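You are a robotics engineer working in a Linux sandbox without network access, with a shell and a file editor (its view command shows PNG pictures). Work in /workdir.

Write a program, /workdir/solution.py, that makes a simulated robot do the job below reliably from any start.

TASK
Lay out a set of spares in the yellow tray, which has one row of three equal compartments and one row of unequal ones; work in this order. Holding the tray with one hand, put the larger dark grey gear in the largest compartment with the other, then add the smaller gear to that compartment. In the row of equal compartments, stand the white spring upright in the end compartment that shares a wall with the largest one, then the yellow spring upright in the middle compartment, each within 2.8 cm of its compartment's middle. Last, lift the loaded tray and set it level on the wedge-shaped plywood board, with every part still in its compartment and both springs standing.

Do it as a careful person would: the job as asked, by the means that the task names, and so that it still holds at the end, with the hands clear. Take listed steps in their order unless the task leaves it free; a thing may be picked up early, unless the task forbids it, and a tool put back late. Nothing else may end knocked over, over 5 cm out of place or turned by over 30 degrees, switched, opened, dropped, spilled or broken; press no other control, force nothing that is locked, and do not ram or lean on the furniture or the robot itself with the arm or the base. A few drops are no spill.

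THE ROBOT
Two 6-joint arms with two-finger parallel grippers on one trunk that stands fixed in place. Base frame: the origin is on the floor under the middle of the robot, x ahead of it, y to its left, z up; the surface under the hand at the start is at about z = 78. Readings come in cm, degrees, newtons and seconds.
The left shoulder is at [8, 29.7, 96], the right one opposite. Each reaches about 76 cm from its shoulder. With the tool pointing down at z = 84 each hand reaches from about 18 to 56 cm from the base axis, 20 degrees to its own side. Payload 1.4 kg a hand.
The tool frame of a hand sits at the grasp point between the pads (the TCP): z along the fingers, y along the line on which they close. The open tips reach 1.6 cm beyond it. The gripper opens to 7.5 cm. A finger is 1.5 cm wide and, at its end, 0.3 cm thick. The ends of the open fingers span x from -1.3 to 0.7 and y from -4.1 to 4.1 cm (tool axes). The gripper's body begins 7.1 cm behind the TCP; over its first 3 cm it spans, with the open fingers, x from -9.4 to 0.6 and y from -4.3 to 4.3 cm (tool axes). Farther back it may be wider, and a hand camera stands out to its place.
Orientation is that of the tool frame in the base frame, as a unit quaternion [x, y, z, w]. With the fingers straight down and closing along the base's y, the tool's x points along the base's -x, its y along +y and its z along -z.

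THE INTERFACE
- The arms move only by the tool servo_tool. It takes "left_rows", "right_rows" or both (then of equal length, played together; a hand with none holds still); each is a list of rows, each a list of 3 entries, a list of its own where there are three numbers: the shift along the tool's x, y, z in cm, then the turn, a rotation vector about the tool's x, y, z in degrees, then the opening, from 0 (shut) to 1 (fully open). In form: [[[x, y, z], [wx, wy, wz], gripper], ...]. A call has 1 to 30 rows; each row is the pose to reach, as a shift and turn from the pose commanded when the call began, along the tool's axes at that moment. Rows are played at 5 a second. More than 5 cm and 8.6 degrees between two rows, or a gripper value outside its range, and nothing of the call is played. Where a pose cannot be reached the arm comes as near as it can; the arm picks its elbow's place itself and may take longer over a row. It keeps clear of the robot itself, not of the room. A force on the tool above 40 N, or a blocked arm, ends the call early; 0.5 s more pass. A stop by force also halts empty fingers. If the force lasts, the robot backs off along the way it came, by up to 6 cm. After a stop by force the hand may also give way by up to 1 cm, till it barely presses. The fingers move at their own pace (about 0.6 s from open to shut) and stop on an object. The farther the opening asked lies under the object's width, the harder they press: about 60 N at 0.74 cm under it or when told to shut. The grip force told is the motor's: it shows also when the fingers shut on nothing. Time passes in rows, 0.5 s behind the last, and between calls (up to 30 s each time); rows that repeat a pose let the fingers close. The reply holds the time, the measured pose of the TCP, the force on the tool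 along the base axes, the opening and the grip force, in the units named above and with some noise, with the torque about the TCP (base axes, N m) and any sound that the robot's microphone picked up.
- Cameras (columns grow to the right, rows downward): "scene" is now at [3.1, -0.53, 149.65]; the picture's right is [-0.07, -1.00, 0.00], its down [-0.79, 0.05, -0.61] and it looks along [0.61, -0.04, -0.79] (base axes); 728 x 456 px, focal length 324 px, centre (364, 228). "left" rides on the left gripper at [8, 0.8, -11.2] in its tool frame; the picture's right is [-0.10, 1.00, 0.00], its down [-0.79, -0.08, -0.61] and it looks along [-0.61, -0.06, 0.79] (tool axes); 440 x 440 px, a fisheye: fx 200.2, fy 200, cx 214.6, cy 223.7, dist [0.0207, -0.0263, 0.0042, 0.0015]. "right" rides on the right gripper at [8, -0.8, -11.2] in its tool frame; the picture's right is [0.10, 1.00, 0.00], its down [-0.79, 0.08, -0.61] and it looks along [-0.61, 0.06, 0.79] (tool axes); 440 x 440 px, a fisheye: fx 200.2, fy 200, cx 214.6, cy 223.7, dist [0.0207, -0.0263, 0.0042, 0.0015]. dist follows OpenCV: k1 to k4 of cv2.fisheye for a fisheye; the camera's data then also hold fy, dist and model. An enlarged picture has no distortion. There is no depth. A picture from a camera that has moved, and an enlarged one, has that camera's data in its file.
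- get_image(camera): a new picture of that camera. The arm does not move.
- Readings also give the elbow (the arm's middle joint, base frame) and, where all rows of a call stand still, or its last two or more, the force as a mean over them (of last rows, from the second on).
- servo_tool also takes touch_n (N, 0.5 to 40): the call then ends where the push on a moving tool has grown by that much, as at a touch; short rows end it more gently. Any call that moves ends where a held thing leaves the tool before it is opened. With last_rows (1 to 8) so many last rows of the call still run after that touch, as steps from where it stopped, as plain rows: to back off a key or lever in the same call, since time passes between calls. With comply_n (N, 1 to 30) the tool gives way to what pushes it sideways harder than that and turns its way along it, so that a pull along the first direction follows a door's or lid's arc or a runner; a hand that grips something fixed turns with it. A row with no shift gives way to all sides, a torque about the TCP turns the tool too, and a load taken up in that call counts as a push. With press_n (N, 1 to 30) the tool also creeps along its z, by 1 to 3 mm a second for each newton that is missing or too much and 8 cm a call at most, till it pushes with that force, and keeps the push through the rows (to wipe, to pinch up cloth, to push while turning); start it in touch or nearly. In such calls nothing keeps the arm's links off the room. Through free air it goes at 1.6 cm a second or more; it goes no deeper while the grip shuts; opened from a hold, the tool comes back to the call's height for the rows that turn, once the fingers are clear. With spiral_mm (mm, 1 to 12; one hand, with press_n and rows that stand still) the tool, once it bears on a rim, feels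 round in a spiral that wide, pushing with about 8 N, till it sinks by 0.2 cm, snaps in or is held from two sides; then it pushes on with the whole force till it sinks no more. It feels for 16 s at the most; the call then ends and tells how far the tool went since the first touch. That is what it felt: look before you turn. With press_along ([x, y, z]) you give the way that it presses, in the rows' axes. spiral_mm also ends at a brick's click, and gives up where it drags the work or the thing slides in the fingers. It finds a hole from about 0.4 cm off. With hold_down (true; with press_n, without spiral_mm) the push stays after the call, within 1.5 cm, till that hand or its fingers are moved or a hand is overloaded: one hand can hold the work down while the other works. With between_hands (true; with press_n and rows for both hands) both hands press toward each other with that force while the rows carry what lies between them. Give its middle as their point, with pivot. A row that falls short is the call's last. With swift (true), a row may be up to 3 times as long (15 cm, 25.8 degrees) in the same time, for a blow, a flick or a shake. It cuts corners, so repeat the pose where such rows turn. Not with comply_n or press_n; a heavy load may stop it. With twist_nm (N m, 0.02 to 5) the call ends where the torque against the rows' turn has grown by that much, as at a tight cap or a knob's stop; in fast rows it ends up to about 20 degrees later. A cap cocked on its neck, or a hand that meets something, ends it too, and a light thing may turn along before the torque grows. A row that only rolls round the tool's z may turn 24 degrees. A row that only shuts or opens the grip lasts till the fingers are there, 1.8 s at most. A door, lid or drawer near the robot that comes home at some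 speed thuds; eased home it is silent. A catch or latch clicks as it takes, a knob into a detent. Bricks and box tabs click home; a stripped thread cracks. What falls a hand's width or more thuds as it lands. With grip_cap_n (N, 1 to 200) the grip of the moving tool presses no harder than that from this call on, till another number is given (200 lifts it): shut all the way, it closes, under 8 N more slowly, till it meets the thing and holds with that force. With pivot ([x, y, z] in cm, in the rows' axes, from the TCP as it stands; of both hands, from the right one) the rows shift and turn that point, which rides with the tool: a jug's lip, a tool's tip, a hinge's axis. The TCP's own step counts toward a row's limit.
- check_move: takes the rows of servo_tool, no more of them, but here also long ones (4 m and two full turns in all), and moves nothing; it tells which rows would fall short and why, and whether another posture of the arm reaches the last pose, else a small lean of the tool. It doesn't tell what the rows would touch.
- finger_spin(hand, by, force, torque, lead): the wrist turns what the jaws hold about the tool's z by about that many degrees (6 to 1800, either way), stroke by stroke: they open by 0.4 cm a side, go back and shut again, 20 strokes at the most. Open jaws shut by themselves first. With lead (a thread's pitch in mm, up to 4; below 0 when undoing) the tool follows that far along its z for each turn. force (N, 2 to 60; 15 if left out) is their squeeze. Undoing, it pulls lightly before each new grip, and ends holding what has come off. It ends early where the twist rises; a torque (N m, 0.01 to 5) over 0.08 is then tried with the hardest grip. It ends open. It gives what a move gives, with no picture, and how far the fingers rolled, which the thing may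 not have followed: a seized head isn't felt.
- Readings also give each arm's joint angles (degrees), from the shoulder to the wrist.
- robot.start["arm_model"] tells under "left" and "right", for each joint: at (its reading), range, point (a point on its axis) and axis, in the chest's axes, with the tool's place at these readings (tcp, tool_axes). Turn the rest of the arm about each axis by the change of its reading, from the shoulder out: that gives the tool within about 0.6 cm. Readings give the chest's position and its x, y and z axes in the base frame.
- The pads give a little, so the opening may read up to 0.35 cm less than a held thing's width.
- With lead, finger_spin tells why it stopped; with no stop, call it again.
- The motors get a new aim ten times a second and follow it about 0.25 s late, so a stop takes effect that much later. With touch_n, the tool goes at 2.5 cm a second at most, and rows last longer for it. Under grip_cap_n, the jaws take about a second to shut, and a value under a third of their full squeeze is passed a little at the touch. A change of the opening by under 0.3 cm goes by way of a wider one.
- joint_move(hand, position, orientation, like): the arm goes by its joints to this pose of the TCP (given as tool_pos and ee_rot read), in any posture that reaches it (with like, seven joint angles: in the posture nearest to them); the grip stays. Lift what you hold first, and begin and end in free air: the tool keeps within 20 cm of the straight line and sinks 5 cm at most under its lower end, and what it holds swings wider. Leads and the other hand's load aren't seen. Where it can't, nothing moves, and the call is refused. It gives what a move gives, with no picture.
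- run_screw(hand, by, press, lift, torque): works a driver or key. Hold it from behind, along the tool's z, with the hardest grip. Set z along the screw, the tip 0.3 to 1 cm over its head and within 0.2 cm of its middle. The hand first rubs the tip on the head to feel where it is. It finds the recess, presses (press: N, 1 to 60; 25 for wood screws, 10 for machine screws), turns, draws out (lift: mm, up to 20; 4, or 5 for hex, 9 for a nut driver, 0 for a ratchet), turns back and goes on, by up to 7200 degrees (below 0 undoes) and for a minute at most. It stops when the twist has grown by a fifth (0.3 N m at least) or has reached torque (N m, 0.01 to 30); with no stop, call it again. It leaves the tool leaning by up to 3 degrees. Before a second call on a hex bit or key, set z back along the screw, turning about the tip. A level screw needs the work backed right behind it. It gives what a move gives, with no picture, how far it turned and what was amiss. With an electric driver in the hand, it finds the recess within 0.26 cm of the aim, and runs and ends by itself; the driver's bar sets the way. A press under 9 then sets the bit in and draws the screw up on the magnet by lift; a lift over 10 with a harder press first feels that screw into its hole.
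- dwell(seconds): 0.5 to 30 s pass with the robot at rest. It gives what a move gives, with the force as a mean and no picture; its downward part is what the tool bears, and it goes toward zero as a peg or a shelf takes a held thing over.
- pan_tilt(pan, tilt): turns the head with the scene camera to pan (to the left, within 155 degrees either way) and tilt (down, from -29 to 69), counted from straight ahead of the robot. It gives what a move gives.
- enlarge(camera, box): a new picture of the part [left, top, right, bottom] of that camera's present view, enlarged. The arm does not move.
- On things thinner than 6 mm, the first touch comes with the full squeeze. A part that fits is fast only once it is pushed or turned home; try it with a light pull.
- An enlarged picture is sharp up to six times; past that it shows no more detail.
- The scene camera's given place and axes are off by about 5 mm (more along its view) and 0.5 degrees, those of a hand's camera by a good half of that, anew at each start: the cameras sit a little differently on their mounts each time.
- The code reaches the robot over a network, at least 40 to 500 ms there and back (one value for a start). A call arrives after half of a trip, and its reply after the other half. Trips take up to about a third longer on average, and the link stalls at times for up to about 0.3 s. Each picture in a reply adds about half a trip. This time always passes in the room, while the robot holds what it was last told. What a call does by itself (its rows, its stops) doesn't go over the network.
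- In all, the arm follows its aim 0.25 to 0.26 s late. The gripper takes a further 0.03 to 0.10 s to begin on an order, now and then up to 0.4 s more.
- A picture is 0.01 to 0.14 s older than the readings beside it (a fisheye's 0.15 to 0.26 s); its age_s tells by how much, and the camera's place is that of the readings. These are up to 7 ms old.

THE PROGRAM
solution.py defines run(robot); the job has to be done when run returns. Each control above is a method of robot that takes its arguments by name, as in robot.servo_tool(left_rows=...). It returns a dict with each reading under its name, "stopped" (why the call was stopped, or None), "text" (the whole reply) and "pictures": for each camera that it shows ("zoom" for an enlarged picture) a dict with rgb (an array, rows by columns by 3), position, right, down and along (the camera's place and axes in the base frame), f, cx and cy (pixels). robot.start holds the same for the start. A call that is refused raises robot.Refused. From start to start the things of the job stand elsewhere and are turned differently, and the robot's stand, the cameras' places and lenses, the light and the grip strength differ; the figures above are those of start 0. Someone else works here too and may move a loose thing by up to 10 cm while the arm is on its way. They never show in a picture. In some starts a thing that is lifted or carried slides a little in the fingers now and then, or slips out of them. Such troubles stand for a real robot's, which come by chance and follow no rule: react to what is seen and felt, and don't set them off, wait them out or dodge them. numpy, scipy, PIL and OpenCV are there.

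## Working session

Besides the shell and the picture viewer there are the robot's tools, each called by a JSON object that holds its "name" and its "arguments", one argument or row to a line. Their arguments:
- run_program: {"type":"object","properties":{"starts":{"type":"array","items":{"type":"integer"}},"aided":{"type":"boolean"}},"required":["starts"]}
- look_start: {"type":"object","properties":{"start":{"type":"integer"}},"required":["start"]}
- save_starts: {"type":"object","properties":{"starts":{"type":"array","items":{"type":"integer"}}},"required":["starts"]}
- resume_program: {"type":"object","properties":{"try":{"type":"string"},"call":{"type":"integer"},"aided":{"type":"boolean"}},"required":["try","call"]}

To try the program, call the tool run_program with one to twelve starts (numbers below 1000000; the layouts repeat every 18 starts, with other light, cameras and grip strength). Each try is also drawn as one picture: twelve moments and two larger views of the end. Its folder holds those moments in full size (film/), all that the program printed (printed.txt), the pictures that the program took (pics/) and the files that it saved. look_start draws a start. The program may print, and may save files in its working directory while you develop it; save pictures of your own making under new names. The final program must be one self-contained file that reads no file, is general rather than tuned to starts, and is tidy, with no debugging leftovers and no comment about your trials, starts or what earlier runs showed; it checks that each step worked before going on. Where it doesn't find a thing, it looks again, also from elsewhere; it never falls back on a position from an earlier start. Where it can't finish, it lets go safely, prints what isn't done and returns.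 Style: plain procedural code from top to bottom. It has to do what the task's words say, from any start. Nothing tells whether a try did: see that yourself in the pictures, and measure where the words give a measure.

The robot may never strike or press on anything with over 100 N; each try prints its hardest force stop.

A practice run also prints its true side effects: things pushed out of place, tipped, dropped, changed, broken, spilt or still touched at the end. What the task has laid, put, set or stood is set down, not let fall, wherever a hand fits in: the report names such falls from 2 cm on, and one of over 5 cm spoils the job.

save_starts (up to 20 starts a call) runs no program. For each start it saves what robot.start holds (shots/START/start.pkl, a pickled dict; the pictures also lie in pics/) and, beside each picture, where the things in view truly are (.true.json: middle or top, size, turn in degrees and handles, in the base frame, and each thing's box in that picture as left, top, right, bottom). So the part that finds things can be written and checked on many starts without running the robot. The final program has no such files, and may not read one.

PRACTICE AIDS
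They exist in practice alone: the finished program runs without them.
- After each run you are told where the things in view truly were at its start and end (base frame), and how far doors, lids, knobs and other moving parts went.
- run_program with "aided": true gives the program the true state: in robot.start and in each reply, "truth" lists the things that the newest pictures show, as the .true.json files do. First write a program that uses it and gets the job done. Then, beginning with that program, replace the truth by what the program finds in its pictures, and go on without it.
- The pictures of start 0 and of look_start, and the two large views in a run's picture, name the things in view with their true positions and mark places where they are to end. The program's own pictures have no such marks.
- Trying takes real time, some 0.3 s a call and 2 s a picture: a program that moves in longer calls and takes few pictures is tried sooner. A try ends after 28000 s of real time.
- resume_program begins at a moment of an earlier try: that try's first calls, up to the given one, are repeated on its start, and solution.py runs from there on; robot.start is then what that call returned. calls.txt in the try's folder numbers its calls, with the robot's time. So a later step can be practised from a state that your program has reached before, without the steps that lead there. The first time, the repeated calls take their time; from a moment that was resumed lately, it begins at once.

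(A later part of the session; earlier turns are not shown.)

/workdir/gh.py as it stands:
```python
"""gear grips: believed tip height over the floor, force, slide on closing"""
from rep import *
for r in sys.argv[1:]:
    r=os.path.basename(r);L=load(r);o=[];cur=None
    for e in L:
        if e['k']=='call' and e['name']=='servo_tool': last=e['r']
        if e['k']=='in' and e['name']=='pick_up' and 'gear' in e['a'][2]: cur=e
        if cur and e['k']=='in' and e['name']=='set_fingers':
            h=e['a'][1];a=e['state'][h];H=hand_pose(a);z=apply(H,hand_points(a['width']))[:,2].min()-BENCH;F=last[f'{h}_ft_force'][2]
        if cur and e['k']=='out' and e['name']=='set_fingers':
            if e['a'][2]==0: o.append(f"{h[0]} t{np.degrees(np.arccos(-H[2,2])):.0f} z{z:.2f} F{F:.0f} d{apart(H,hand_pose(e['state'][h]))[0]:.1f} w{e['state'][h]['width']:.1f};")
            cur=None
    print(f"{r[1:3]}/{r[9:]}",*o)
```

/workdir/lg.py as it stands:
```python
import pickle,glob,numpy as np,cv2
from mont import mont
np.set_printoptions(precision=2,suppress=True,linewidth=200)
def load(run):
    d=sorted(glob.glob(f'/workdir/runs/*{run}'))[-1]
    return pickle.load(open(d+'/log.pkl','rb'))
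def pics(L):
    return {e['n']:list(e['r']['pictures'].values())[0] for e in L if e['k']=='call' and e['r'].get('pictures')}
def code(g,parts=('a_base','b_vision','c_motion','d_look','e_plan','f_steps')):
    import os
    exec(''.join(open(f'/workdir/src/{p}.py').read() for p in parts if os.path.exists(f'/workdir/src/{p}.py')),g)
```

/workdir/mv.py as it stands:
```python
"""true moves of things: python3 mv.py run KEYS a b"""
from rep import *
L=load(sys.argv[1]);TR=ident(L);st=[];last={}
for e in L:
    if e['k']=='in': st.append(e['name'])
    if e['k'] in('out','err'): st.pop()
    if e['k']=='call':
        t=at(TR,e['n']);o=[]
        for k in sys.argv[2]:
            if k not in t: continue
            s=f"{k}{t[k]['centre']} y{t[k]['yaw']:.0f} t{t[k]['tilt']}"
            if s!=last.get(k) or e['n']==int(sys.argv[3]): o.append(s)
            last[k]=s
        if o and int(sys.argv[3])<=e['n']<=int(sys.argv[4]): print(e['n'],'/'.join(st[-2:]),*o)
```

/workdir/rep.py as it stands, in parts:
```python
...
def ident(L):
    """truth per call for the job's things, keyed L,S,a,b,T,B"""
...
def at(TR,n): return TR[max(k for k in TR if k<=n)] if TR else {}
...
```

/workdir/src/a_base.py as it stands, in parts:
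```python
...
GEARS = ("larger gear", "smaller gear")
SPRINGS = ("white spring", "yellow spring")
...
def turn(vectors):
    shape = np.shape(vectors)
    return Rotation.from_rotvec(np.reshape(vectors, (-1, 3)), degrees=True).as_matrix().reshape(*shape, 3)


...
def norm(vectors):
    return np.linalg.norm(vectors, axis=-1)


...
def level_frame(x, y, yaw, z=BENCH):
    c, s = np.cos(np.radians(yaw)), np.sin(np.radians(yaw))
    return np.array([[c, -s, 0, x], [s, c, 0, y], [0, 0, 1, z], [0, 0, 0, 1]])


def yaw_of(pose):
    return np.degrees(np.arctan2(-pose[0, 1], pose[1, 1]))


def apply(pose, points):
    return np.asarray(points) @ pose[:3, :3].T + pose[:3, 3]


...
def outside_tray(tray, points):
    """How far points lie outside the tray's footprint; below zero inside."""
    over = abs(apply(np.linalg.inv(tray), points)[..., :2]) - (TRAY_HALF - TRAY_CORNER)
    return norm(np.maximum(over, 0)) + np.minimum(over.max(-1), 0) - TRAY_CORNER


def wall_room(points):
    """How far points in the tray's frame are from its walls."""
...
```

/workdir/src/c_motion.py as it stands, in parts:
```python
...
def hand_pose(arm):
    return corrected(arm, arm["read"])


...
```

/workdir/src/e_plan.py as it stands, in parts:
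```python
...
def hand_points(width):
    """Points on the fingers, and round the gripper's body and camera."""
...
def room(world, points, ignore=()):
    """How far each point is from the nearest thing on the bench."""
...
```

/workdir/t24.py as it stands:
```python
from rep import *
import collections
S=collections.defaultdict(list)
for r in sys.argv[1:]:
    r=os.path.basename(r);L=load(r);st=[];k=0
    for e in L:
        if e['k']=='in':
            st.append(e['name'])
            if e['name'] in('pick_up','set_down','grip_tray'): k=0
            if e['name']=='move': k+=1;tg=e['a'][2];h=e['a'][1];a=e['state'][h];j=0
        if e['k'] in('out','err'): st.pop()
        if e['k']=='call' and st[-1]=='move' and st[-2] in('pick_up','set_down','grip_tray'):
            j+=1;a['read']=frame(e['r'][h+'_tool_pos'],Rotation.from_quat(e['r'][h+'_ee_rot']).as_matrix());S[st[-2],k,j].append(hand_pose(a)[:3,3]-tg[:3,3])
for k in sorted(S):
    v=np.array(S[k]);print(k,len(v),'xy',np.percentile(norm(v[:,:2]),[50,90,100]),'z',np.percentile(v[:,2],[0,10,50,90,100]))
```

{"name": "run_program", "arguments": {
  "starts": [15,17,19,21,22,23],
  "aided": true
}}

```text
start 15: the program ran to its end; ended at 444 s after 242 calls; force stops 0; side effects: none; picture: runs/016_start15/film.png
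truly, at the start (base frame, cm): pinion gear middle [60.9, -17.6, 78.7], turned 7.0 degrees; parts tray middle [56.5, -3.1, 79.5], turned -129.0 degrees; parts tray large compartment top [51.6, -4.1, 78.2], turned -129.0 degrees; pinion gear middle [47.7, 18.2, 78.7], turned -117.0 degrees; shock spring middle [62.5, 28.2, 80.2], turned -32.0 degrees; parts tray top [56.5, -3.1, 78.4], turned -129.0 degrees; shock spring middle [47.2, 23.3, 80.2], turned -99.0 degrees; plywood offcut middle [57.9, -37.0, 78.4], turned -95.0 degrees; insulating tape middle [56.0, 32.3, 78.9], turned -90.0 degrees
truly, at the end (base frame, cm): pinion gear middle [60.7, -31.7, 79.9], turned -30.0 degrees; parts tray middle [57.6, -37.6, 80.3], turned 90.0 degrees; parts tray large compartment top [60.9, -33.7, 79.0], turned 90.0 degrees; pinion gear middle [60.8, -34.8, 79.9], turned 136.0 degrees; shock spring middle [54.3, -31.8, 81.4], turned -98.0 degrees; parts tray top [57.6, -37.6, 79.2], turned 90.0 degrees; shock spring middle [54.3, -37.8, 81.4], turned -170.0 degrees; plywood offcut middle [57.9, -37.0, 78.4], turned -95.0 degrees
truly, parts that move: left battery strap turns from 0 (shut) to 100 (open) degrees: -0 at the start, -0 to -0 on the way, -0 at the end; rear left wheel hub turns from 0 (shut) to 360 (open) degrees: 0 at the start, 0 to 0 on the way, 0 at the end; rear left body pad turns from -12 (shut) to 12 (open) degrees: -0 at the start, -0 to -0 on the way, -0 at the end; motor fan rotor turns from 0 (shut) to 360 (open) degrees: 0 at the start, 0 to 0 on the way, 0 at the end; front left steering knuckle turns from -18 (shut) to 18 (open) degrees: 0 at the start, 0 to 0 on the way, 0 at the end; front left wheel hub turns from 0 (shut) to 360 (open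) degrees: -0 at the start, -0 to -0 on the way, -0 at the end
Looking again, as the tray is not where it should be.
Done: the loaded tray stands on the board.

start 17: the program ran to its end; ended at 422 s after 207 calls; force stops 0; side effects: none; picture: runs/016_start17/film.png
truly, at the start (base frame, cm): pinion gear middle [55.4, -1.4, 78.7], turned -86.0 degrees; parts tray middle [43.0, 16.0, 79.5], turned 5.0 degrees; parts tray large compartment top [47.2, 13.1, 78.2], turned 5.0 degrees; pinion gear middle [59.3, 34.4, 78.7], turned -153.0 degrees; shock spring middle [55.1, 35.2, 80.2], turned 31.0 degrees; parts tray top [43.0, 16.0, 78.4], turned 5.0 degrees; shock spring middle [53.4, 30.4, 80.2], turned 48.0 degrees; plywood offcut middle [46.6, -26.3, 78.4], turned -7.0 degrees; insulating tape middle [46.0, 45.1, 78.9], turned -90.0 degrees
truly, at the end (base frame, cm): pinion gear middle [49.0, -20.9, 79.9], turned -7.0 degrees; parts tray middle [46.8, -26.4, 80.3], turned 120.0 degrees; parts tray large compartment top [47.7, -21.4, 79.0], turned 120.0 degrees; pinion gear middle [46.8, -20.8, 80.4], turned -130.0 degrees; shock spring middle [41.7, -23.7, 81.4], turned -35.0 degrees; parts tray top [46.8, -26.4, 79.2], turned 120.0 degrees; shock spring middle [44.3, -28.2, 81.4], turned 29.0 degrees; plywood offcut middle [46.6, -26.3, 78.4], turned -7.0 degrees; insulating tape middle [46.0, 45.1, 78.9], turned -90.0 degrees; marker pen middle [42.0, -88.0, 78.9], turned -70.0 degrees
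truly, parts that move: rear left body pad turns from -12 (shut) to 12 (open) degrees: -0 at the start, -0 to -0 on the way, -0 at the end; front left steering knuckle turns from -18 (shut) to 18 (open) degrees: 0 at the start, 0 to 0 on the way, 0 at the end; motor fan rotor turns from 0 (shut) to 360 (open) degrees: 0 at the start, 0 to 0 on the way, 0 at the end; front left wheel hub turns from 0 (shut) to 360 (open) degrees: -0 at the start, -0 to -0 on the way, -0 at the end; front left body pad turns from -12 (shut) to 12 (open) degrees: -0 at the start, -0 to -0 on the way, -0 at the end; rear left wheel hub turns from 0 (shut) to 360 (open) degrees: 0 at the start, 0 to 0 on the way, 0 at the end
Done: the loaded tray stands on the board.

start 19: the program ran to its end; ended at 305 s after 206 calls; force stops 0; side effects: none; picture: runs/016_start19/film.png
truly, at the start (base frame, cm): pinion gear middle [45.9, -19.6, 78.7], turned -100.0 degrees; parts tray middle [59.6, -15.0, 79.5], turned 65.0 degrees; parts tray large compartment top [64.1, -12.8, 78.2], turned 65.0 degrees; pinion gear middle [49.3, 12.0, 78.7], turned -85.0 degrees; shock spring middle [49.6, 3.0, 80.2], turned 51.0 degrees; parts tray top [59.6, -15.0, 78.4], turned 65.0 degrees; shock spring middle [43.3, -0.3, 80.2], turned 172.0 degrees; plywood offcut middle [52.0, -48.1, 78.4], turned 74.0 degrees; insulating tape middle [51.0, 26.5, 78.9], turned -90.0 degrees
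truly, at the end (base frame, cm): pinion gear middle [57.0, -49.9, 79.9], turned -126.0 degrees; parts tray middle [52.3, -47.6, 80.3], turned 30.0 degrees; parts tray large compartment top [57.3, -48.4, 79.0], turned 30.0 degrees; pinion gear middle [58.2, -47.9, 79.9], turned 145.0 degrees; shock spring middle [55.4, -42.2, 81.4], turned -38.0 degrees; parts tray top [52.3, -47.6, 79.2], turned 30.0 degrees; shock spring middle [50.7, -45.1, 81.4], turned 92.0 degrees; plywood offcut middle [52.0, -48.1, 78.4], turned 74.0 degrees
truly, parts that move: rear left body pad turns from -12 (shut) to 12 (open) degrees: -0 at the start, -0 to -0 on the way, -0 at the end; left battery strap turns from 0 (shut) to 100 (open) degrees: -0 at the start, -0 to -0 on the way, -0 at the end; motor fan rotor turns from 0 (shut) to 360 (open) degrees: 0 at the start, 0 to 0 on the way, 0 at the end; rear left wheel hub turns from 0 (shut) to 360 (open) degrees: 0 at the start, 0 to 0 on the way, 0 at the end; front left steering knuckle turns from -18 (shut) to 18 (open) degrees: 0 at the start, 0 to 0 on the way, 0 at the end; front left wheel hub turns from 0 (shut) to 360 (open) degrees: -0 at the start, -0 to -0 on the way, -0 at the end
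Looking again, as the larger gear is not where it should be.
Done: the loaded tray stands on the board.

start 21: the program ran to its end; ended at 451 s after 251 calls; force stops 0; side effects: none; picture: runs/016_start21/film.png
truly, at the start (base frame, cm): pinion gear middle [49.8, -26.7, 78.7], turned -73.0 degrees; parts tray middle [53.7, -9.1, 79.5], turned -117.0 degrees; parts tray large compartment top [49.1, -11.1, 78.2], turned -117.0 degrees; pinion gear middle [59.8, 11.5, 78.7], turned 72.0 degrees; shock spring middle [56.8, 20.8, 80.2], turned 149.0 degrees; parts tray top [53.7, -9.1, 78.4], turned -117.0 degrees; shock spring middle [52.8, 13.3, 80.2], turned 124.0 degrees; plywood offcut middle [55.9, -45.8, 78.4], turned 155.0 degrees; insulating tape middle [51.0, 30.6, 78.9], turned -90.0 degrees
truly, at the end (base frame, cm): pinion gear middle [57.8, -41.8, 79.9], turned -17.0 degrees; parts tray middle [55.3, -45.4, 80.3], turned 80.0 degrees; parts tray large compartment top [59.1, -42.1, 79.0], turned 80.0 degrees; pinion gear middle [60.3, -43.6, 79.9], turned 58.0 degrees; shock spring middle [53.0, -39.9, 81.4], turned 97.0 degrees; parts tray top [55.3, -45.4, 79.2], turned 80.0 degrees; shock spring middle [52.1, -45.1, 81.4], turned 56.0 degrees; plywood offcut middle [55.9, -45.8, 78.4], turned 155.0 degrees; marker pen middle [47.0, -83.0, 78.9], turned -70.0 degrees
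truly, parts that move: rear left wheel hub turns from 0 (shut) to 360 (open) degrees: 0 at the start, 0 to 0 on the way, 0 at the end; rear left body pad turns from -12 (shut) to 12 (open) degrees: -0 at the start, -0 to -0 on the way, -0 at the end; front left steering knuckle turns from -18 (shut) to 18 (open) degrees: 0 at the start, 0 to 0 on the way, 0 at the end; motor fan rotor turns from 0 (shut) to 360 (open) degrees: 0 at the start, 0 to 0 on the way, 0 at the end; left battery strap turns from 0 (shut) to 100 (open) degrees: -0 at the start, -0 to -0 on the way, -0 at the end; front left wheel hub turns from 0 (shut) to 360 (open) degrees: -0 at the start, -0 to -0 on the way, -0 at the end
Looking again, as the larger gear has slipped out.
Done: the loaded tray stands on the board.

start 22: the program ran to its end; ended at 330 s after 201 calls; force stops 0; side effects: none; picture: runs/016_start22/film.png
truly, at the start (base frame, cm): pinion gear middle [39.4, -0.5, 78.7], turned -77.0 degrees; parts tray middle [45.8, 14.6, 79.5], turned 52.0 degrees; parts tray large compartment top [50.7, 15.7, 78.2], turned 52.0 degrees; pinion gear middle [44.9, 38.0, 78.7], turned 27.0 degrees; shock spring middle [60.8, 19.8, 80.2], turned -148.0 degrees; parts tray top [45.8, 14.6, 78.4], turned 52.0 degrees; shock spring middle [57.4, 32.4, 80.2], turned -112.0 degrees; plywood offcut middle [49.0, -24.0, 78.4], turned 152.0 degrees; insulating tape middle [51.0, 46.3, 78.9], turned -90.0 degrees
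truly, at the end (base frame, cm): pinion gear middle [50.7, -20.0, 79.9], turned -55.0 degrees; parts tray middle [48.4, -23.7, 80.3], turned 81.0 degrees; parts tray large compartment top [52.2, -20.4, 79.0], turned 81.0 degrees; pinion gear middle [53.4, -21.6, 79.9], turned -28.0 degrees; shock spring middle [46.1, -18.1, 81.4], turned 157.0 degrees; parts tray top [48.4, -23.7, 79.2], turned 81.0 degrees; shock spring middle [44.9, -22.9, 81.4], turned 175.0 degrees; plywood offcut middle [49.0, -24.0, 78.4], turned 152.0 degrees; insulating tape middle [51.0, 46.3, 78.9], turned -90.0 degrees
truly, parts that move: front left steering knuckle turns from -18 (shut) to 18 (open) degrees: 0 at the start, 0 to 0 on the way, 0 at the end; rear left body pad turns from -12 (shut) to 12 (open) degrees: -0 at the start, -0 to -0 on the way, -0 at the end; motor fan rotor turns from 0 (shut) to 360 (open) degrees: 0 at the start, 0 to 0 on the way, 0 at the end; front left body pad turns from -12 (shut) to 12 (open) degrees: -0 at the start, -0 to -0 on the way, -0 at the end; front left wheel hub turns from 0 (shut) to 360 (open) degrees: -0 at the start, -0 to -0 on the way, -0 at the end; rear left wheel hub turns from 0 (shut) to 360 (open) degrees: 0 at the start, 0 to 0 on the way, 0 at the end
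Done: the loaded tray stands on the board.

start 23: the program ran to its end; ended at 315 s after 199 calls; force stops 0; side effects: none; picture: runs/016_start23/film.png
truly, at the start (base frame, cm): pinion gear middle [51.0, -15.0, 78.7], turned -90.0 degrees; parts tray middle [53.8, -2.5, 79.5], turned 22.0 degrees; parts tray large compartment top [58.6, -4.1, 78.2], turned 22.0 degrees; shock spring middle [54.9, 13.2, 80.2], turned -54.0 degrees; parts tray top [53.8, -2.5, 78.4], turned 22.0 degrees; shock spring middle [46.8, 27.0, 80.2], turned 51.0 degrees; plywood offcut middle [58.0, -34.5, 78.4], turned 158.0 degrees
truly, at the end (base frame, cm): pinion gear middle [61.9, -29.1, 79.9], turned -35.0 degrees; parts tray middle [57.3, -34.3, 80.3], turned 90.0 degrees; parts tray large compartment top [60.5, -30.4, 79.0], turned 90.0 degrees; pinion gear middle [59.9, -30.3, 80.3], turned 97.0 degrees; shock spring middle [53.6, -28.6, 81.4], turned -116.0 degrees; parts tray top [57.3, -34.3, 79.2], turned 90.0 degrees; shock spring middle [54.2, -34.7, 81.4], turned -10.0 degrees; plywood offcut middle [58.0, -34.5, 78.4], turned 158.0 degrees
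truly, parts that move: front left steering knuckle turns from -18 (shut) to 18 (open) degrees: 0 at the start, 0 to 0 on the way, 0 at the end; motor fan rotor turns from 0 (shut) to 360 (open) degrees: 0 at the start, 0 to 0 on the way, 0 at the end; front left wheel hub turns from 0 (shut) to 360 (open) degrees: -0 at the start, -0 to -0 on the way, -0 at the end; rear left wheel hub turns from 0 (shut) to 360 (open) degrees: 0 at the start, 0 to 0 on the way, 0 at the end; left battery strap turns from 0 (shut) to 100 (open) degrees: -0 at the start, -0 to -0 on the way, -0 at the end
Done: the loaded tray stands on the board.
```

```bash
cd /workdir && python3 rep.py 016; python3 t25.py runs/016*; python3 t24.py runs/016*; python3 gh.py runs/016*
```

```text
15 | Tr@18 94 86 w0.24 65 66 67 66 62 67 66 94 Lr@41 93 94 w2.55 > 97 Ll@58 98 96 w2.58 > 97 Hr@78 0 65 92 !84:the tray is not where it should be') | Hr@92 100 76 w0.24 72 Ll@100 95 95 w2.58 > 74 45 Sl@119 97 95 96 95 w1.77 > 88 93 Wl@147 95 91 95 85 94 95 w2.31 > 85 100 Yl@181 100 100 w2.28 > 103 80 Tr@198 92 87 90 87 w0.12 88 88 88 88 88 92 90 93 92 103 |
   => L(5.9,-3.1) S(2.8,-3.2) a(5.8,3.3) b(-0.2,3.3) T(0.6,-0.2,z2.3,t0)
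17 | 0 0 0 0 0 0 1 0 0 0 0 0 0 1 0 0 0 0 0 0 0 0 0 0 0 0 86 86 Tl@46 90 83 92 81 w0.13 83 83 83 83 89 89 89 92 Hr@74 98 91 w0.23 74 Ll@86 97 82 w2.57 > 62 88 Sl@104 54 0 w1.78 > 93 63 Wl@127 93 76 w2.18 > 90 99 Yl@148 100 100 w2.15 > 91 74 Tr@165 88 88 90 83 w0.10 85 85 85 85 85 85 85 85 89 |
   => L(3.7,-4.7) S(4.8,-2.8,t37) a(4.9,3.1) b(-0.3,3.1) T(0.2,-0.1,z2.3,t0)
19 | Tr@22 102 88 w0.11 92 72 78 81 89 79 74 67 89 Lr@50 0 !55:the larger gear is not where it should be') | Lr@63 94 91 w2.56 > 94 Hr@82 83 93 w0.22 71 Ll@89 97 95 w2.58 > 77 90 Sl@107 95 84 w1.78 > 82 19 Wl@128 91 77 w2.27 > 81 100 Yl@148 100 100 w2.30 > 97 81 Tr@165 98 83 w0.22 69 55 53 42 55 67 56 54 53 61 53 78 |
   => L(2.9,-4.3) S(5.0,-3.2) a(5.4,3.1) b(-0.1,3.0) T(0.6,-0.2,z2.3,t0)
21 | Tr@22 63 59 60 59 w0.12 65 60 67 65 72 74 73 83 Lr@51 95 94 w2.55 > 96 Hr@72 94 67 w0.23 59 Ll@79 96 92 w2.55 !89:the larger gear has slipped out') | Tr@103 94 74 w0.09 73 76 77 83 102 99 106 Hr@126 99 90 w0.23 76 Ll@133 92 91 w2.58 > 94 98 Sl@151 97 93 w1.77 > 72 73 Wl@172 96 84 w2.26 > 82 100 Yl@192 100 89 w2.29 > 93 83 Tr@210 101 93 w0.09 95 97 99 99 99 99 98 98 98 97 99 |
   => L(4.0,-1.8) S(2.6,-4.6) a(5.0,3.2) b(-0.3,3.2) T(0.7,-0.1,z2.3,t0)
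22 | Tl@22 108 100 w0.10 103 102 99 100 99 103 102 108 Ll@49 94 90 w2.57 > 94 Hr@66 94 93 w0.23 74 Ll@76 90 75 w2.54 > 76 79 Sl@94 97 95 w1.77 > 89 83 Wl@115 94 86 94 78 93 79 w2.25 > 89 99 Yl@149 100 100 w2.02 > 75 76 Tr@166 94 80 w0.23 71 72 72 72 70 72 71 71 90 |
   => L(4.0,-1.7) S(2.9,-4.6) a(5.2,3.1) b(0.2,3.6) T(0.7,0.0,z2.3,t0)
23 | Tl@20 97 88 w0.12 93 92 92 92 90 91 91 99 Lr@47 95 96 w2.56 > 96 Hr@71 97 noreg noreg 92 w0.24 69 Ll@82 79 79 w2.56 > 77 93 Sl@100 85 49 w1.76 > 81 56 Wl@123 94 90 w2.28 > 84 100 Yl@144 100 100 w2.00 > 85 76 Tr@161 103 98 w0.12 99 99 99 99 99 99 99 99 103 |
   => L(5.2,-4.6) S(4.0,-2.6,t28) a(5.7,3.7) b(-0.4,3.1) T(0.7,0.1,z2.3,t0)
('grip_tray', 1) 21 xy [0.3  0.74 1.29] z [-0.66 -0.23 -0.01  0.28  0.49]
('grip_tray', 2) 20 xy [0.06 0.24 0.26] z [-0.06 -0.02  0.01  0.08  0.1 ]
('grip_tray', 3) 20 xy [0.04 0.11 0.16] z [-0.16 -0.11 -0.01  0.02  0.05]
('grip_tray', 4) 4 xy [0.09 0.14 0.14] z [0.07 0.07 0.07 0.09 0.09]
('grip_tray', 5) 4 xy [0.03 0.05 0.06] z [0.02 0.02 0.03 0.03 0.04]
('pick_up', 1) 32 xy [0.23 0.54 0.92] z [-0.91 -0.06  0.13  0.42  0.83]
('pick_up', 2) 31 xy [0.06 0.22 0.29] z [-0.04 -0.02  0.01  0.03  0.06]
('pick_up', 3) 3 xy [0.06 0.1  0.11] z [-0.11 -0.11 -0.11 -0.07 -0.06]
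('pick_up', 4) 3 xy [0.09 0.19 0.22] z [0.05 0.06 0.09 0.12 0.12]
('pick_up', 5) 2 xy [0.07 0.07 0.07] z [-0.1 -0.1 -0.1 -0.1 -0.1]
('pick_up', 6) 2 xy [0.06 0.08 0.09] z [0.1 0.1 0.1 0.1 0.1]
('set_down', 1) 30 xy [0.25 0.64 1.25] z [-0.54 -0.34 -0.17  0.04  0.31]
('set_down', 2) 30 xy [0.12 0.25 0.32] z [-0.22 -0.11 -0.06  0.02  0.06]
L 0.1/0.0/t1 0.1/0.0/t0 0.0/0.0/t0 0.1/0.1/t1 0.1/0.0/t1 0.0/0.1/t0 0.1/0.0/t0 0.0/0.0/t0 0.1/0.0/t0 0.0/0.0/t1 0.1/0.0/t0 -0.1/0.0/t0
S 0.0/0.0/t0 0.2/0.5/t2 0.0/0.0/t1 0.0/0.0/t2 0.0/0.0/t1 0.4/1.1/t4
W 0.5/0.0/t0 0.3/0.1/t1 0.3/0.0/t0 0.5/0.1/t0 0.1/0.0/t1 0.1/0.1/t1
Y 0.1/0.1/t1 0.6/0.1/t1 0.1/0.1/t0 0.1/0.1/t1 0.4/0.0/t0 0.1/0.1/t1
T 0.2/0.1/t1 0.0/0.0/t0 0.1/0.0/t0 0.0/0.0/t0 0.1/0.1/t0 0.3/0.0/t1 0.0/0.0/t0 0.1/0.0/t0 0.1/0.2/t0 0.1/0.0/t0 0.1/0.0/t0 0.1/0.1/t1 0.1/0.0/t0
('pick_up', 3, 1) 28 xy [0.18 0.28 0.44] z [-0.98 -0.58 -0.15  0.07  0.23]
('pick_up', 6, 1) 1 xy [0.27 0.27 0.27] z [-0.33 -0.33 -0.33 -0.33 -0.33]
('pick_up', 9, 1) 2 xy [0.15 0.16 0.16] z [-0.48 -0.42 -0.17  0.07  0.13]
('set_down', 1, 1) 29 xy [0.16 0.38 0.48] z [-0.88 -0.38 -0.06  0.19  0.6 ]
16/15 r t25 z0.27 F1 d0.3 w2.5; l t30 z0.29 F2 d0.2 w2.6; l t25 z0.24 F1 d0.2 w2.6; l t30 z0.04 F3 d0.1 w1.8;
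16/17 l t35 z0.05 F2 d0.1 w2.6; l t20 z-0.03 F4 d0.0 w1.8;
16/19 r t15 z-0.04 F2 d0.0 w2.6; l t35 z0.23 F3 d0.1 w2.6; l t35 z-0.00 F1 d0.0 w1.8;
16/21 r t25 z0.01 F3 d0.1 w2.5; l t20 z0.18 F1 d0.1 w2.5; l t10 z0.04 F1 d0.1 w2.6; l t29 z0.01 F2 d0.2 w1.8;
16/22 l t15 z-0.03 F3 d0.1 w2.6; l t9 z0.01 F2 d0.1 w2.5; l t30 z0.06 F3 d0.0 w1.8;
16/23 r t30 z-0.00 F3 d0.2 w2.6; l t20 z0.28 F1 d0.1 w2.6; l t24 z-0.00 F1 d0.0 w1.8;
```

```bash
cd /workdir && cat > t26.py <<'E'
"""placement errors in the tray's frame: planned, true before release, true after"""
from rep import *
for r in sys.argv[1:]:
    r=os.path.basename(r);L=load(r);st=[];TR=ident(L);o=[]
    for e in L:
        if e['k']=='in':
            st.append(e['name'])
            if e['name']=='let_go' and st[-2]=='set_down': E=e
        if e['k'] in('out','err'): st.pop()
        if e['k']=='out' and e['name']=='let_go' and st[-1]=='set_down':
            s=E['state'];a=s[E['a'][1]];nm=a['holds'];p=s['parts'][nm][:3,3]
            if outside_tray(s['tray'],p)>0 or nm in SPRINGS: continue
            def tf(t,k): return apply(np.linalg.inv(level_frame(*t['T']['centre'][:2],t['T']['yaw'])),t[k]['centre'])
            A,B=at(TR,E['n']),at(TR,e['n']);k=nm[0].upper();iv=np.linalg.inv(s['tray']);pl=apply(iv,p)
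            d=(tf(A,k)-apply(iv,(hand_pose(a)@a['in_hand'])[:3,3]))@(iv@hand_pose(a))[:3,:3]
            o.append(f"{k}@{E['n']} plan{pl[:2].round(1)} err{(tf(A,k)-pl)[:2].round(1)} tool{d.round(1)}"+(f" Lerr{(tf(A,'L')-apply(iv,s['parts'][GEARS[0]][:3,3]))[:2].round(1)} gap{norm(p-s['parts'][GEARS[0]][:3,3])-2.27:.1f}/{norm((tf(A,k)-tf(A,'L'))[:2])-2.27:.1f}" if k=='S' else ''))
    print(f"{r[1:3]}/{r[9:]}",*o)
E
python3 t26.py runs/013* runs/014* runs/016*; python3 mv.py 016_start17 LS 104 127;  python3 mv.py 016_start23 LS 100 123
```

```text
13/10 L@104 plan[ 3.  -4.3] err[-0.2  0.1] tool[-0.  -0.1 -0.2] S@160 plan[ 6.3 -4.7] err[-0.2 -0.2] tool[-0.1 -0.1 -0. ] Lerr[ 0.  -0.1] gap1.3/1.1
13/11 L@93 plan[ 4. -2.] err[-0.1 -0.2] tool[-0.1 -0.  -0. ] S@171 plan[ 6.3 -2.4] err[-0.2 -0.3] tool[ 0.2 -0.2 -0.2] Lerr[-0.1 -0.1] gap0.1/0.1
13/12 L@84 plan[ 4.  -4.3] err[-0.1  0. ] tool[ 0.2 -0.2 -0. ] S@106 plan[ 5.2 -1.6] err[-0.1 -0.3] tool[-0.1 -0.1  0. ] Lerr[-0.2  0.1] gap0.8/0.5
13/13 L@122 plan[ 3.  -4.3] err[-0.  0.] tool[ 0.2 -0.1  0.1] S@141 plan[ 5.2 -2.4] err[0. 0.] tool[ 0.  -0.  -0.1] Lerr[-0.1  0.1] gap0.6/0.7
13/14 L@93 plan[ 4.  -4.3] err[-0.1 -0.1] tool[ 0.1 -0.1 -0.1] S@115 plan[ 5.2 -1.6] err[-0.  -0.1] tool[-0.1 -0.2 -0.1] Lerr[-0.  -0.2] gap0.7/0.7
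13/15 L@116 plan[ 5.9 -3.1] err[ 0.1 -0.1] tool[ 0.1  0.  -0.1] S@138 plan[ 1.7 -3.1] err[-0.  -0.1] tool[ 0.  -0.  -0.1] Lerr[0.5 0.1] gap1.6/2.0
14/15
14/16 L@72 plan[ 5.9 -3.1] err[0.2 0.2] tool[ 0.1 -0.2 -0.2] S@96 plan[ 2.8 -3.1] err[-0. -0.] tool[-0.  -0.1  0. ] Lerr[0.2 0.2] gap0.8/1.1
14/17 L@154 plan[ 4.  -4.3] err[-0.1  0.1] tool[ 0.2 -0.2 -0.2] S@176 plan[ 5.2 -1.6] err[-0.1 -0.1] tool[ 0.2 -0.1  0.1] Lerr[-0.1  0.2] gap0.8/0.5
14/18 L@81 plan[ 5.9 -3.1] err[-0.1 -0.2] tool[-0.1  0.2 -0. ] S@102 plan[ 2.8 -3.1] err[-0.1 -0.2] tool[-0.2  0.1  0. ] Lerr[ 0.2 -0. ] gap0.5/0.8
14/19 L@341 plan[ 3.  -4.3] err[-0.1 -0.3] tool[ 0.1 -0.2  0.1] S@361 plan[ 5.2 -2.4] err[-0.2 -0.2] tool[-0.  -0.4  0.1] Lerr[0.1 0. ] gap0.9/0.5
14/20 L@96 plan[ 5.9 -3.1] err[-0.1 -0. ] tool[-0.2  0.   0. ] S@118 plan[ 2.8 -3.9] err[-0.5 -0.4] tool[-0.2  0.   0.2] Lerr[ 0.3 -0.1] gap0.7/1.4
16/15 L@115 plan[ 5.9 -3.1] err[-0.1  0.1] tool[-0.1 -0.2 -0. ] S@139 plan[ 2.8 -3.1] err[0.  0.1] tool[-0.1  0.   0. ] Lerr[-0.   0.1] gap0.8/0.8
16/17 L@100 plan[ 4.  -4.3] err[-0.1 -0.3] tool[-0.3  0.  -0. ] S@119 plan[ 5.2 -2.4] err[-0.3 -0.9] tool[-0.4 -0.2 -0. ] Lerr[0.2 0.1] gap0.5/-0.6
16/19 L@103 plan[ 3.  -4.3] err[-0.  0.] tool[ 0.2  0.  -0.1] S@120 plan[ 5.2 -3.2] err[-0.3 -0.1] tool[-0.3  0.   0.1] Lerr[-0.  0.] gap0.3/0.0
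16/21 L@147 plan[ 4. -2.] err[0.1 0. ] tool[-0.2  0.1 -0. ] S@164 plan[ 2.8 -4.7] err[-0.1  0.1] tool[ 0.   0.  -0.2] Lerr[-0.1 -0.1] gap0.9/0.8
16/22 L@90 plan[ 4. -2.] err[-0.   0.5] tool[ 0.4 -0.1 -0.1] S@107 plan[ 2.8 -4.7] err[-0.1  0.2] tool[-0.  -0.1 -0.1] Lerr[0.1 0.2] gap0.8/0.9
16/23 L@96 plan[ 5.  -4.3] err[-0.1  0.1] tool[ 0.2 -0.1 -0.1] S@115 plan[ 4.  -1.6] err[-0.6 -0.9] tool[-0.1 -0.1  0.1] Lerr[0.  0.2] gap0.7/-0.1
104 look_at_part/hand_close_up L[48.6, 7.2, 79.3] y-47 t1 S[59.3, 34.4, 78.7] y-153 t0
112 pick_up/set_fingers S[59.3, 34.5, 78.8] y-153 t0
113 pick_up/move S[59.1, 34.4, 82.1] y-154 t1
114 hover/travel S[47.1, 8.6, 82.6] y-169 t1
116 set_down/move S[46.6, 8.8, 82.3] y-169 t1
117 lower/move S[47.5, 8.5, 80.1] y-169 t1
118 lower/move L[48.6, 7.2, 79.1] y-47 t0 S[47.5, 8.4, 79.9] y-168 t2
119 lower/move S[47.5, 8.4, 79.9] y-169 t2
120 let_go/set_fingers L[48.5, 7.2, 79.1] y-47 t0 S[47.0, 8.6, 79.6] y-168 t38
121 let_go/move L[48.5, 7.2, 79.2] y-47 t0 S[47.0, 8.6, 79.7] y-168 t37
124 put_in_gears/park L[48.5, 7.2, 79.3] y-47 t1
125 park/swing L[48.5, 7.2, 79.2] y-47 t0 S[46.9, 8.6, 79.7] y-168 t37
126 let_go/set_fingers L[48.5, 7.2, 79.1] y-47 t0 S[47.0, 8.6, 79.6] y-168 t37
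100 look_at_part/hand_close_up L[53.9, 5.2, 79.2] y-18 t0 S[62.4, 36.0, 78.7] y128 t0
105 come_down/move L[53.9, 5.1, 79.2] y-18 t0
108 pick_up/set_fingers S[62.4, 35.9, 78.7] y128 t0
109 pick_up/move S[62.6, 35.9, 82.1] y128 t1
110 hover/travel S[51.5, 4.4, 82.7] y114 t2
112 set_down/move S[51.5, 3.9, 82.1] y114 t1
113 lower/move L[53.9, 5.1, 79.1] y-18 t0 S[52.5, 3.4, 79.9] y114 t3
114 lower/move L[53.9, 5.1, 79.2] y-18 t1 S[52.5, 3.4, 79.9] y114 t4
115 lower/move L[53.9, 5.1, 79.1] y-17 t1
116 let_go/set_fingers L[54.2, 5.6, 79.1] y-25 t0 S[52.4, 4.1, 79.5] y109 t30
117 let_go/move L[53.7, 5.9, 79.1] y-23 t0 S[52.0, 4.4, 79.5] y109 t29
120 put_in_gears/park L[53.8, 5.9, 79.1] y-24 t0 S[52.1, 4.3, 79.5] y109 t29
121 park/swing L[53.9, 5.9, 79.1] y-24 t0 S[52.1, 4.3, 79.5] y108 t29
122 let_go/set_fingers S[52.2, 4.3, 79.5] y108 t29
123 let_go/move L[53.9, 5.8, 79.1] y-24 t0 S[52.1, 4.3, 79.5] y108 t29
```

```bash
cd /workdir && cat > t27.py <<'E'
"""drops in the tray: planned room, room as reached, hand miss in tool axes"""
from rep import *
R=[]
for r in sys.argv[1:]:
    r=os.path.basename(r);L=load(r);st=[];W=L[-1]['world']
    for e in L:
        if e['k']=='call' and e['name']=='servo_tool': last=e['r']
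        if e['k']=='in':
            st.append(e['name'])
            if e['name']=='let_go' and st[-2]=='set_down':
                s=e['state'];w=dict(W,**s);a=s[e['a'][1]];nm=a['holds'];p=s['parts'][nm]
                if outside_tray(s['tray'],p[:3,3])>0: continue
                D=p@np.linalg.inv(a['in_hand']);H=hand_pose(a);iv=np.linalg.inv(s['tray']);hp=hand_points(a['width']);rr=wall_room(apply(iv@H,hp))
                R.append((wall_room(apply(iv@D,hp)).min(),f"{r[1:3]}/{r[9:]} {nm[0].upper()}@{e['n']} t{np.degrees(np.arccos(-H[2,2])):.0f} open{room(w,apply(D,hand_points(e['a'][2])),[nm]).min():.2f} reached{rr.min():.2f} at{hp[rr.argmin()].round(1)} miss{((H-D)[:3,3]@turn([0,0,yaw_of(H)])).round(1)} F{last[a['hand']+'_ft_force']}"))
        if e['k'] in('out','err'): st.pop()
for r in sorted(R)[:24]: print(f'{r[0]:.2f}',r[1])
E
python3 t27.py runs/013* runs/014* runs/016*
```

```text
-0.08 13/10 S@160 t25 open-0.07 reached0.04 at[-1.2  1.4  0.6] miss[ 0.  -0.1  0.9] F[3.4, -1.4, 7.2]
-0.01 16/23 S@115 t27 open-0.05 reached0.09 at[ 0.6 -1.6 -0.4] miss[ 0.9 -0.1  0.8] F[3.2, -2.7, 7.1]
0.02 13/12 S@106 t21 open0.01 reached0.21 at[ 0.6 -1.8 -0.9] miss[0.2 0.  0.3] F[-1.3, 0.2, 2.3]
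0.06 13/11 S@171 t15 open0.03 reached0.24 at[-2.   0.9 -0.4] miss[ 0.  -0.   0.4] F[-3.6, 1.1, 0.6]
0.06 16/15 L@115 t25 open0.06 reached0.18 at[ 0.6 -1.3 -1.5] miss[0.  0.1 0.1] F[-5.1, 3.3, 0.7]
0.07 14/17 S@176 t20 open0.05 reached0.28 at[ 0.6  1.8 -0.9] miss[0.2 0.  0.3] F[-2.5, 0.3, 4.2]
0.12 13/14 S@115 t15 open0.12 reached0.12 at[ 0.6  1.8 -0.9] miss[0.  0.1 0. ] F[1.9, -1.8, 1.7]
0.24 14/20 L@96 t15 open0.24 reached0.23 at[ 0.6  2.2 -0.9] miss[-0.1 -0.   0.1] F[4.4, -3.6, 4.1]
0.26 14/18 L@81 t20 open0.22 reached0.33 at[ 0.6 -2.4 -1.5] miss[0.1 0.1 0.1] F[0.1, 0.7, 3.1]
0.28 16/19 S@120 t35 open0.28 reached0.31 at[ 0.6 -2.2 -2.1] miss[0.  0.1 0. ] F[-0.4, -0.6, 1.8]
0.29 14/19 S@361 t30 open0.13 reached0.30 at[ 0.6  2.  -1.5] miss[0.1 0.2 0.2] F[-1.9, 0.0, 0.3]
0.32 16/17 L@100 t35 open0.18 reached0.28 at[-1.5  1.9  0.1] miss[ 0.1 -0.1  0.1] F[0.7, 0.1, 2.1]
0.39 16/21 S@164 t31 open0.26 reached0.43 at[-2.   1.6 -0.4] miss[ 0.  -0.2 -0. ] F[2.1, -0.7, 1.6]
0.41 13/13 S@141 t15 open0.11 reached0.38 at[ 0.6  2.  -1.5] miss[0. 0. 0.] F[0.0, 0.9, 2.2]
0.43 16/22 S@107 t30 open0.29 reached0.56 at[-2.   1.6 -0.4] miss[-0.1 -0.   0. ] F[-1.4, 0.9, 3.2]
0.45 16/22 L@90 t10 open0.41 reached0.36 at[ 0.6  2.4 -1.5] miss[-0.1  0.2  0. ] F[-1.9, 0.5, 2.8]
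0.48 16/17 S@119 t21 open0.16 reached0.75 at[ 0.6  2.  -1.5] miss[ 0.6 -0.1  0.6] F[-3.9, 1.2, 6.1]
0.49 13/15 L@116 t20 open0.39 reached0.62 at[ 0.6 -2.4 -1.5] miss[0.  0.  0.1] F[-1.9, 0.8, 1.2]
0.50 16/19 L@103 t35 open0.31 reached0.42 at[-1.5  1.9  0.1] miss[ 0.1 -0.1  0.1] F[-2.6, 1.4, 0.6]
0.51 14/20 S@118 t35 open0.30 reached0.48 at[-1.5  1.5  0.1] miss[0.3 0.1 0.4] F[-4.7, 2.6, 1.0]
0.53 14/16 L@72 t15 open0.30 reached0.44 at[-2.   2.  -0.4] miss[-0.1  0.1  0.1] F[-1.3, 0.5, 2.1]
0.56 16/21 L@147 t10 open0.52 reached0.39 at[ 0.6  2.4 -1.5] miss[-0.2  0.1  0.1] F[0.1, 0.7, 1.5]
0.59 13/13 L@122 t30 open0.42 reached0.51 at[-2.   2.  -0.4] miss[0.1 0.1 0.3] F[-4.5, 2.8, 0.7]
0.60 16/23 L@96 t20 open0.29 reached0.50 at[-2.  -2.  -0.4] miss[ 0.1 -0.   0. ] F[5.1, -2.7, 3.9]
```

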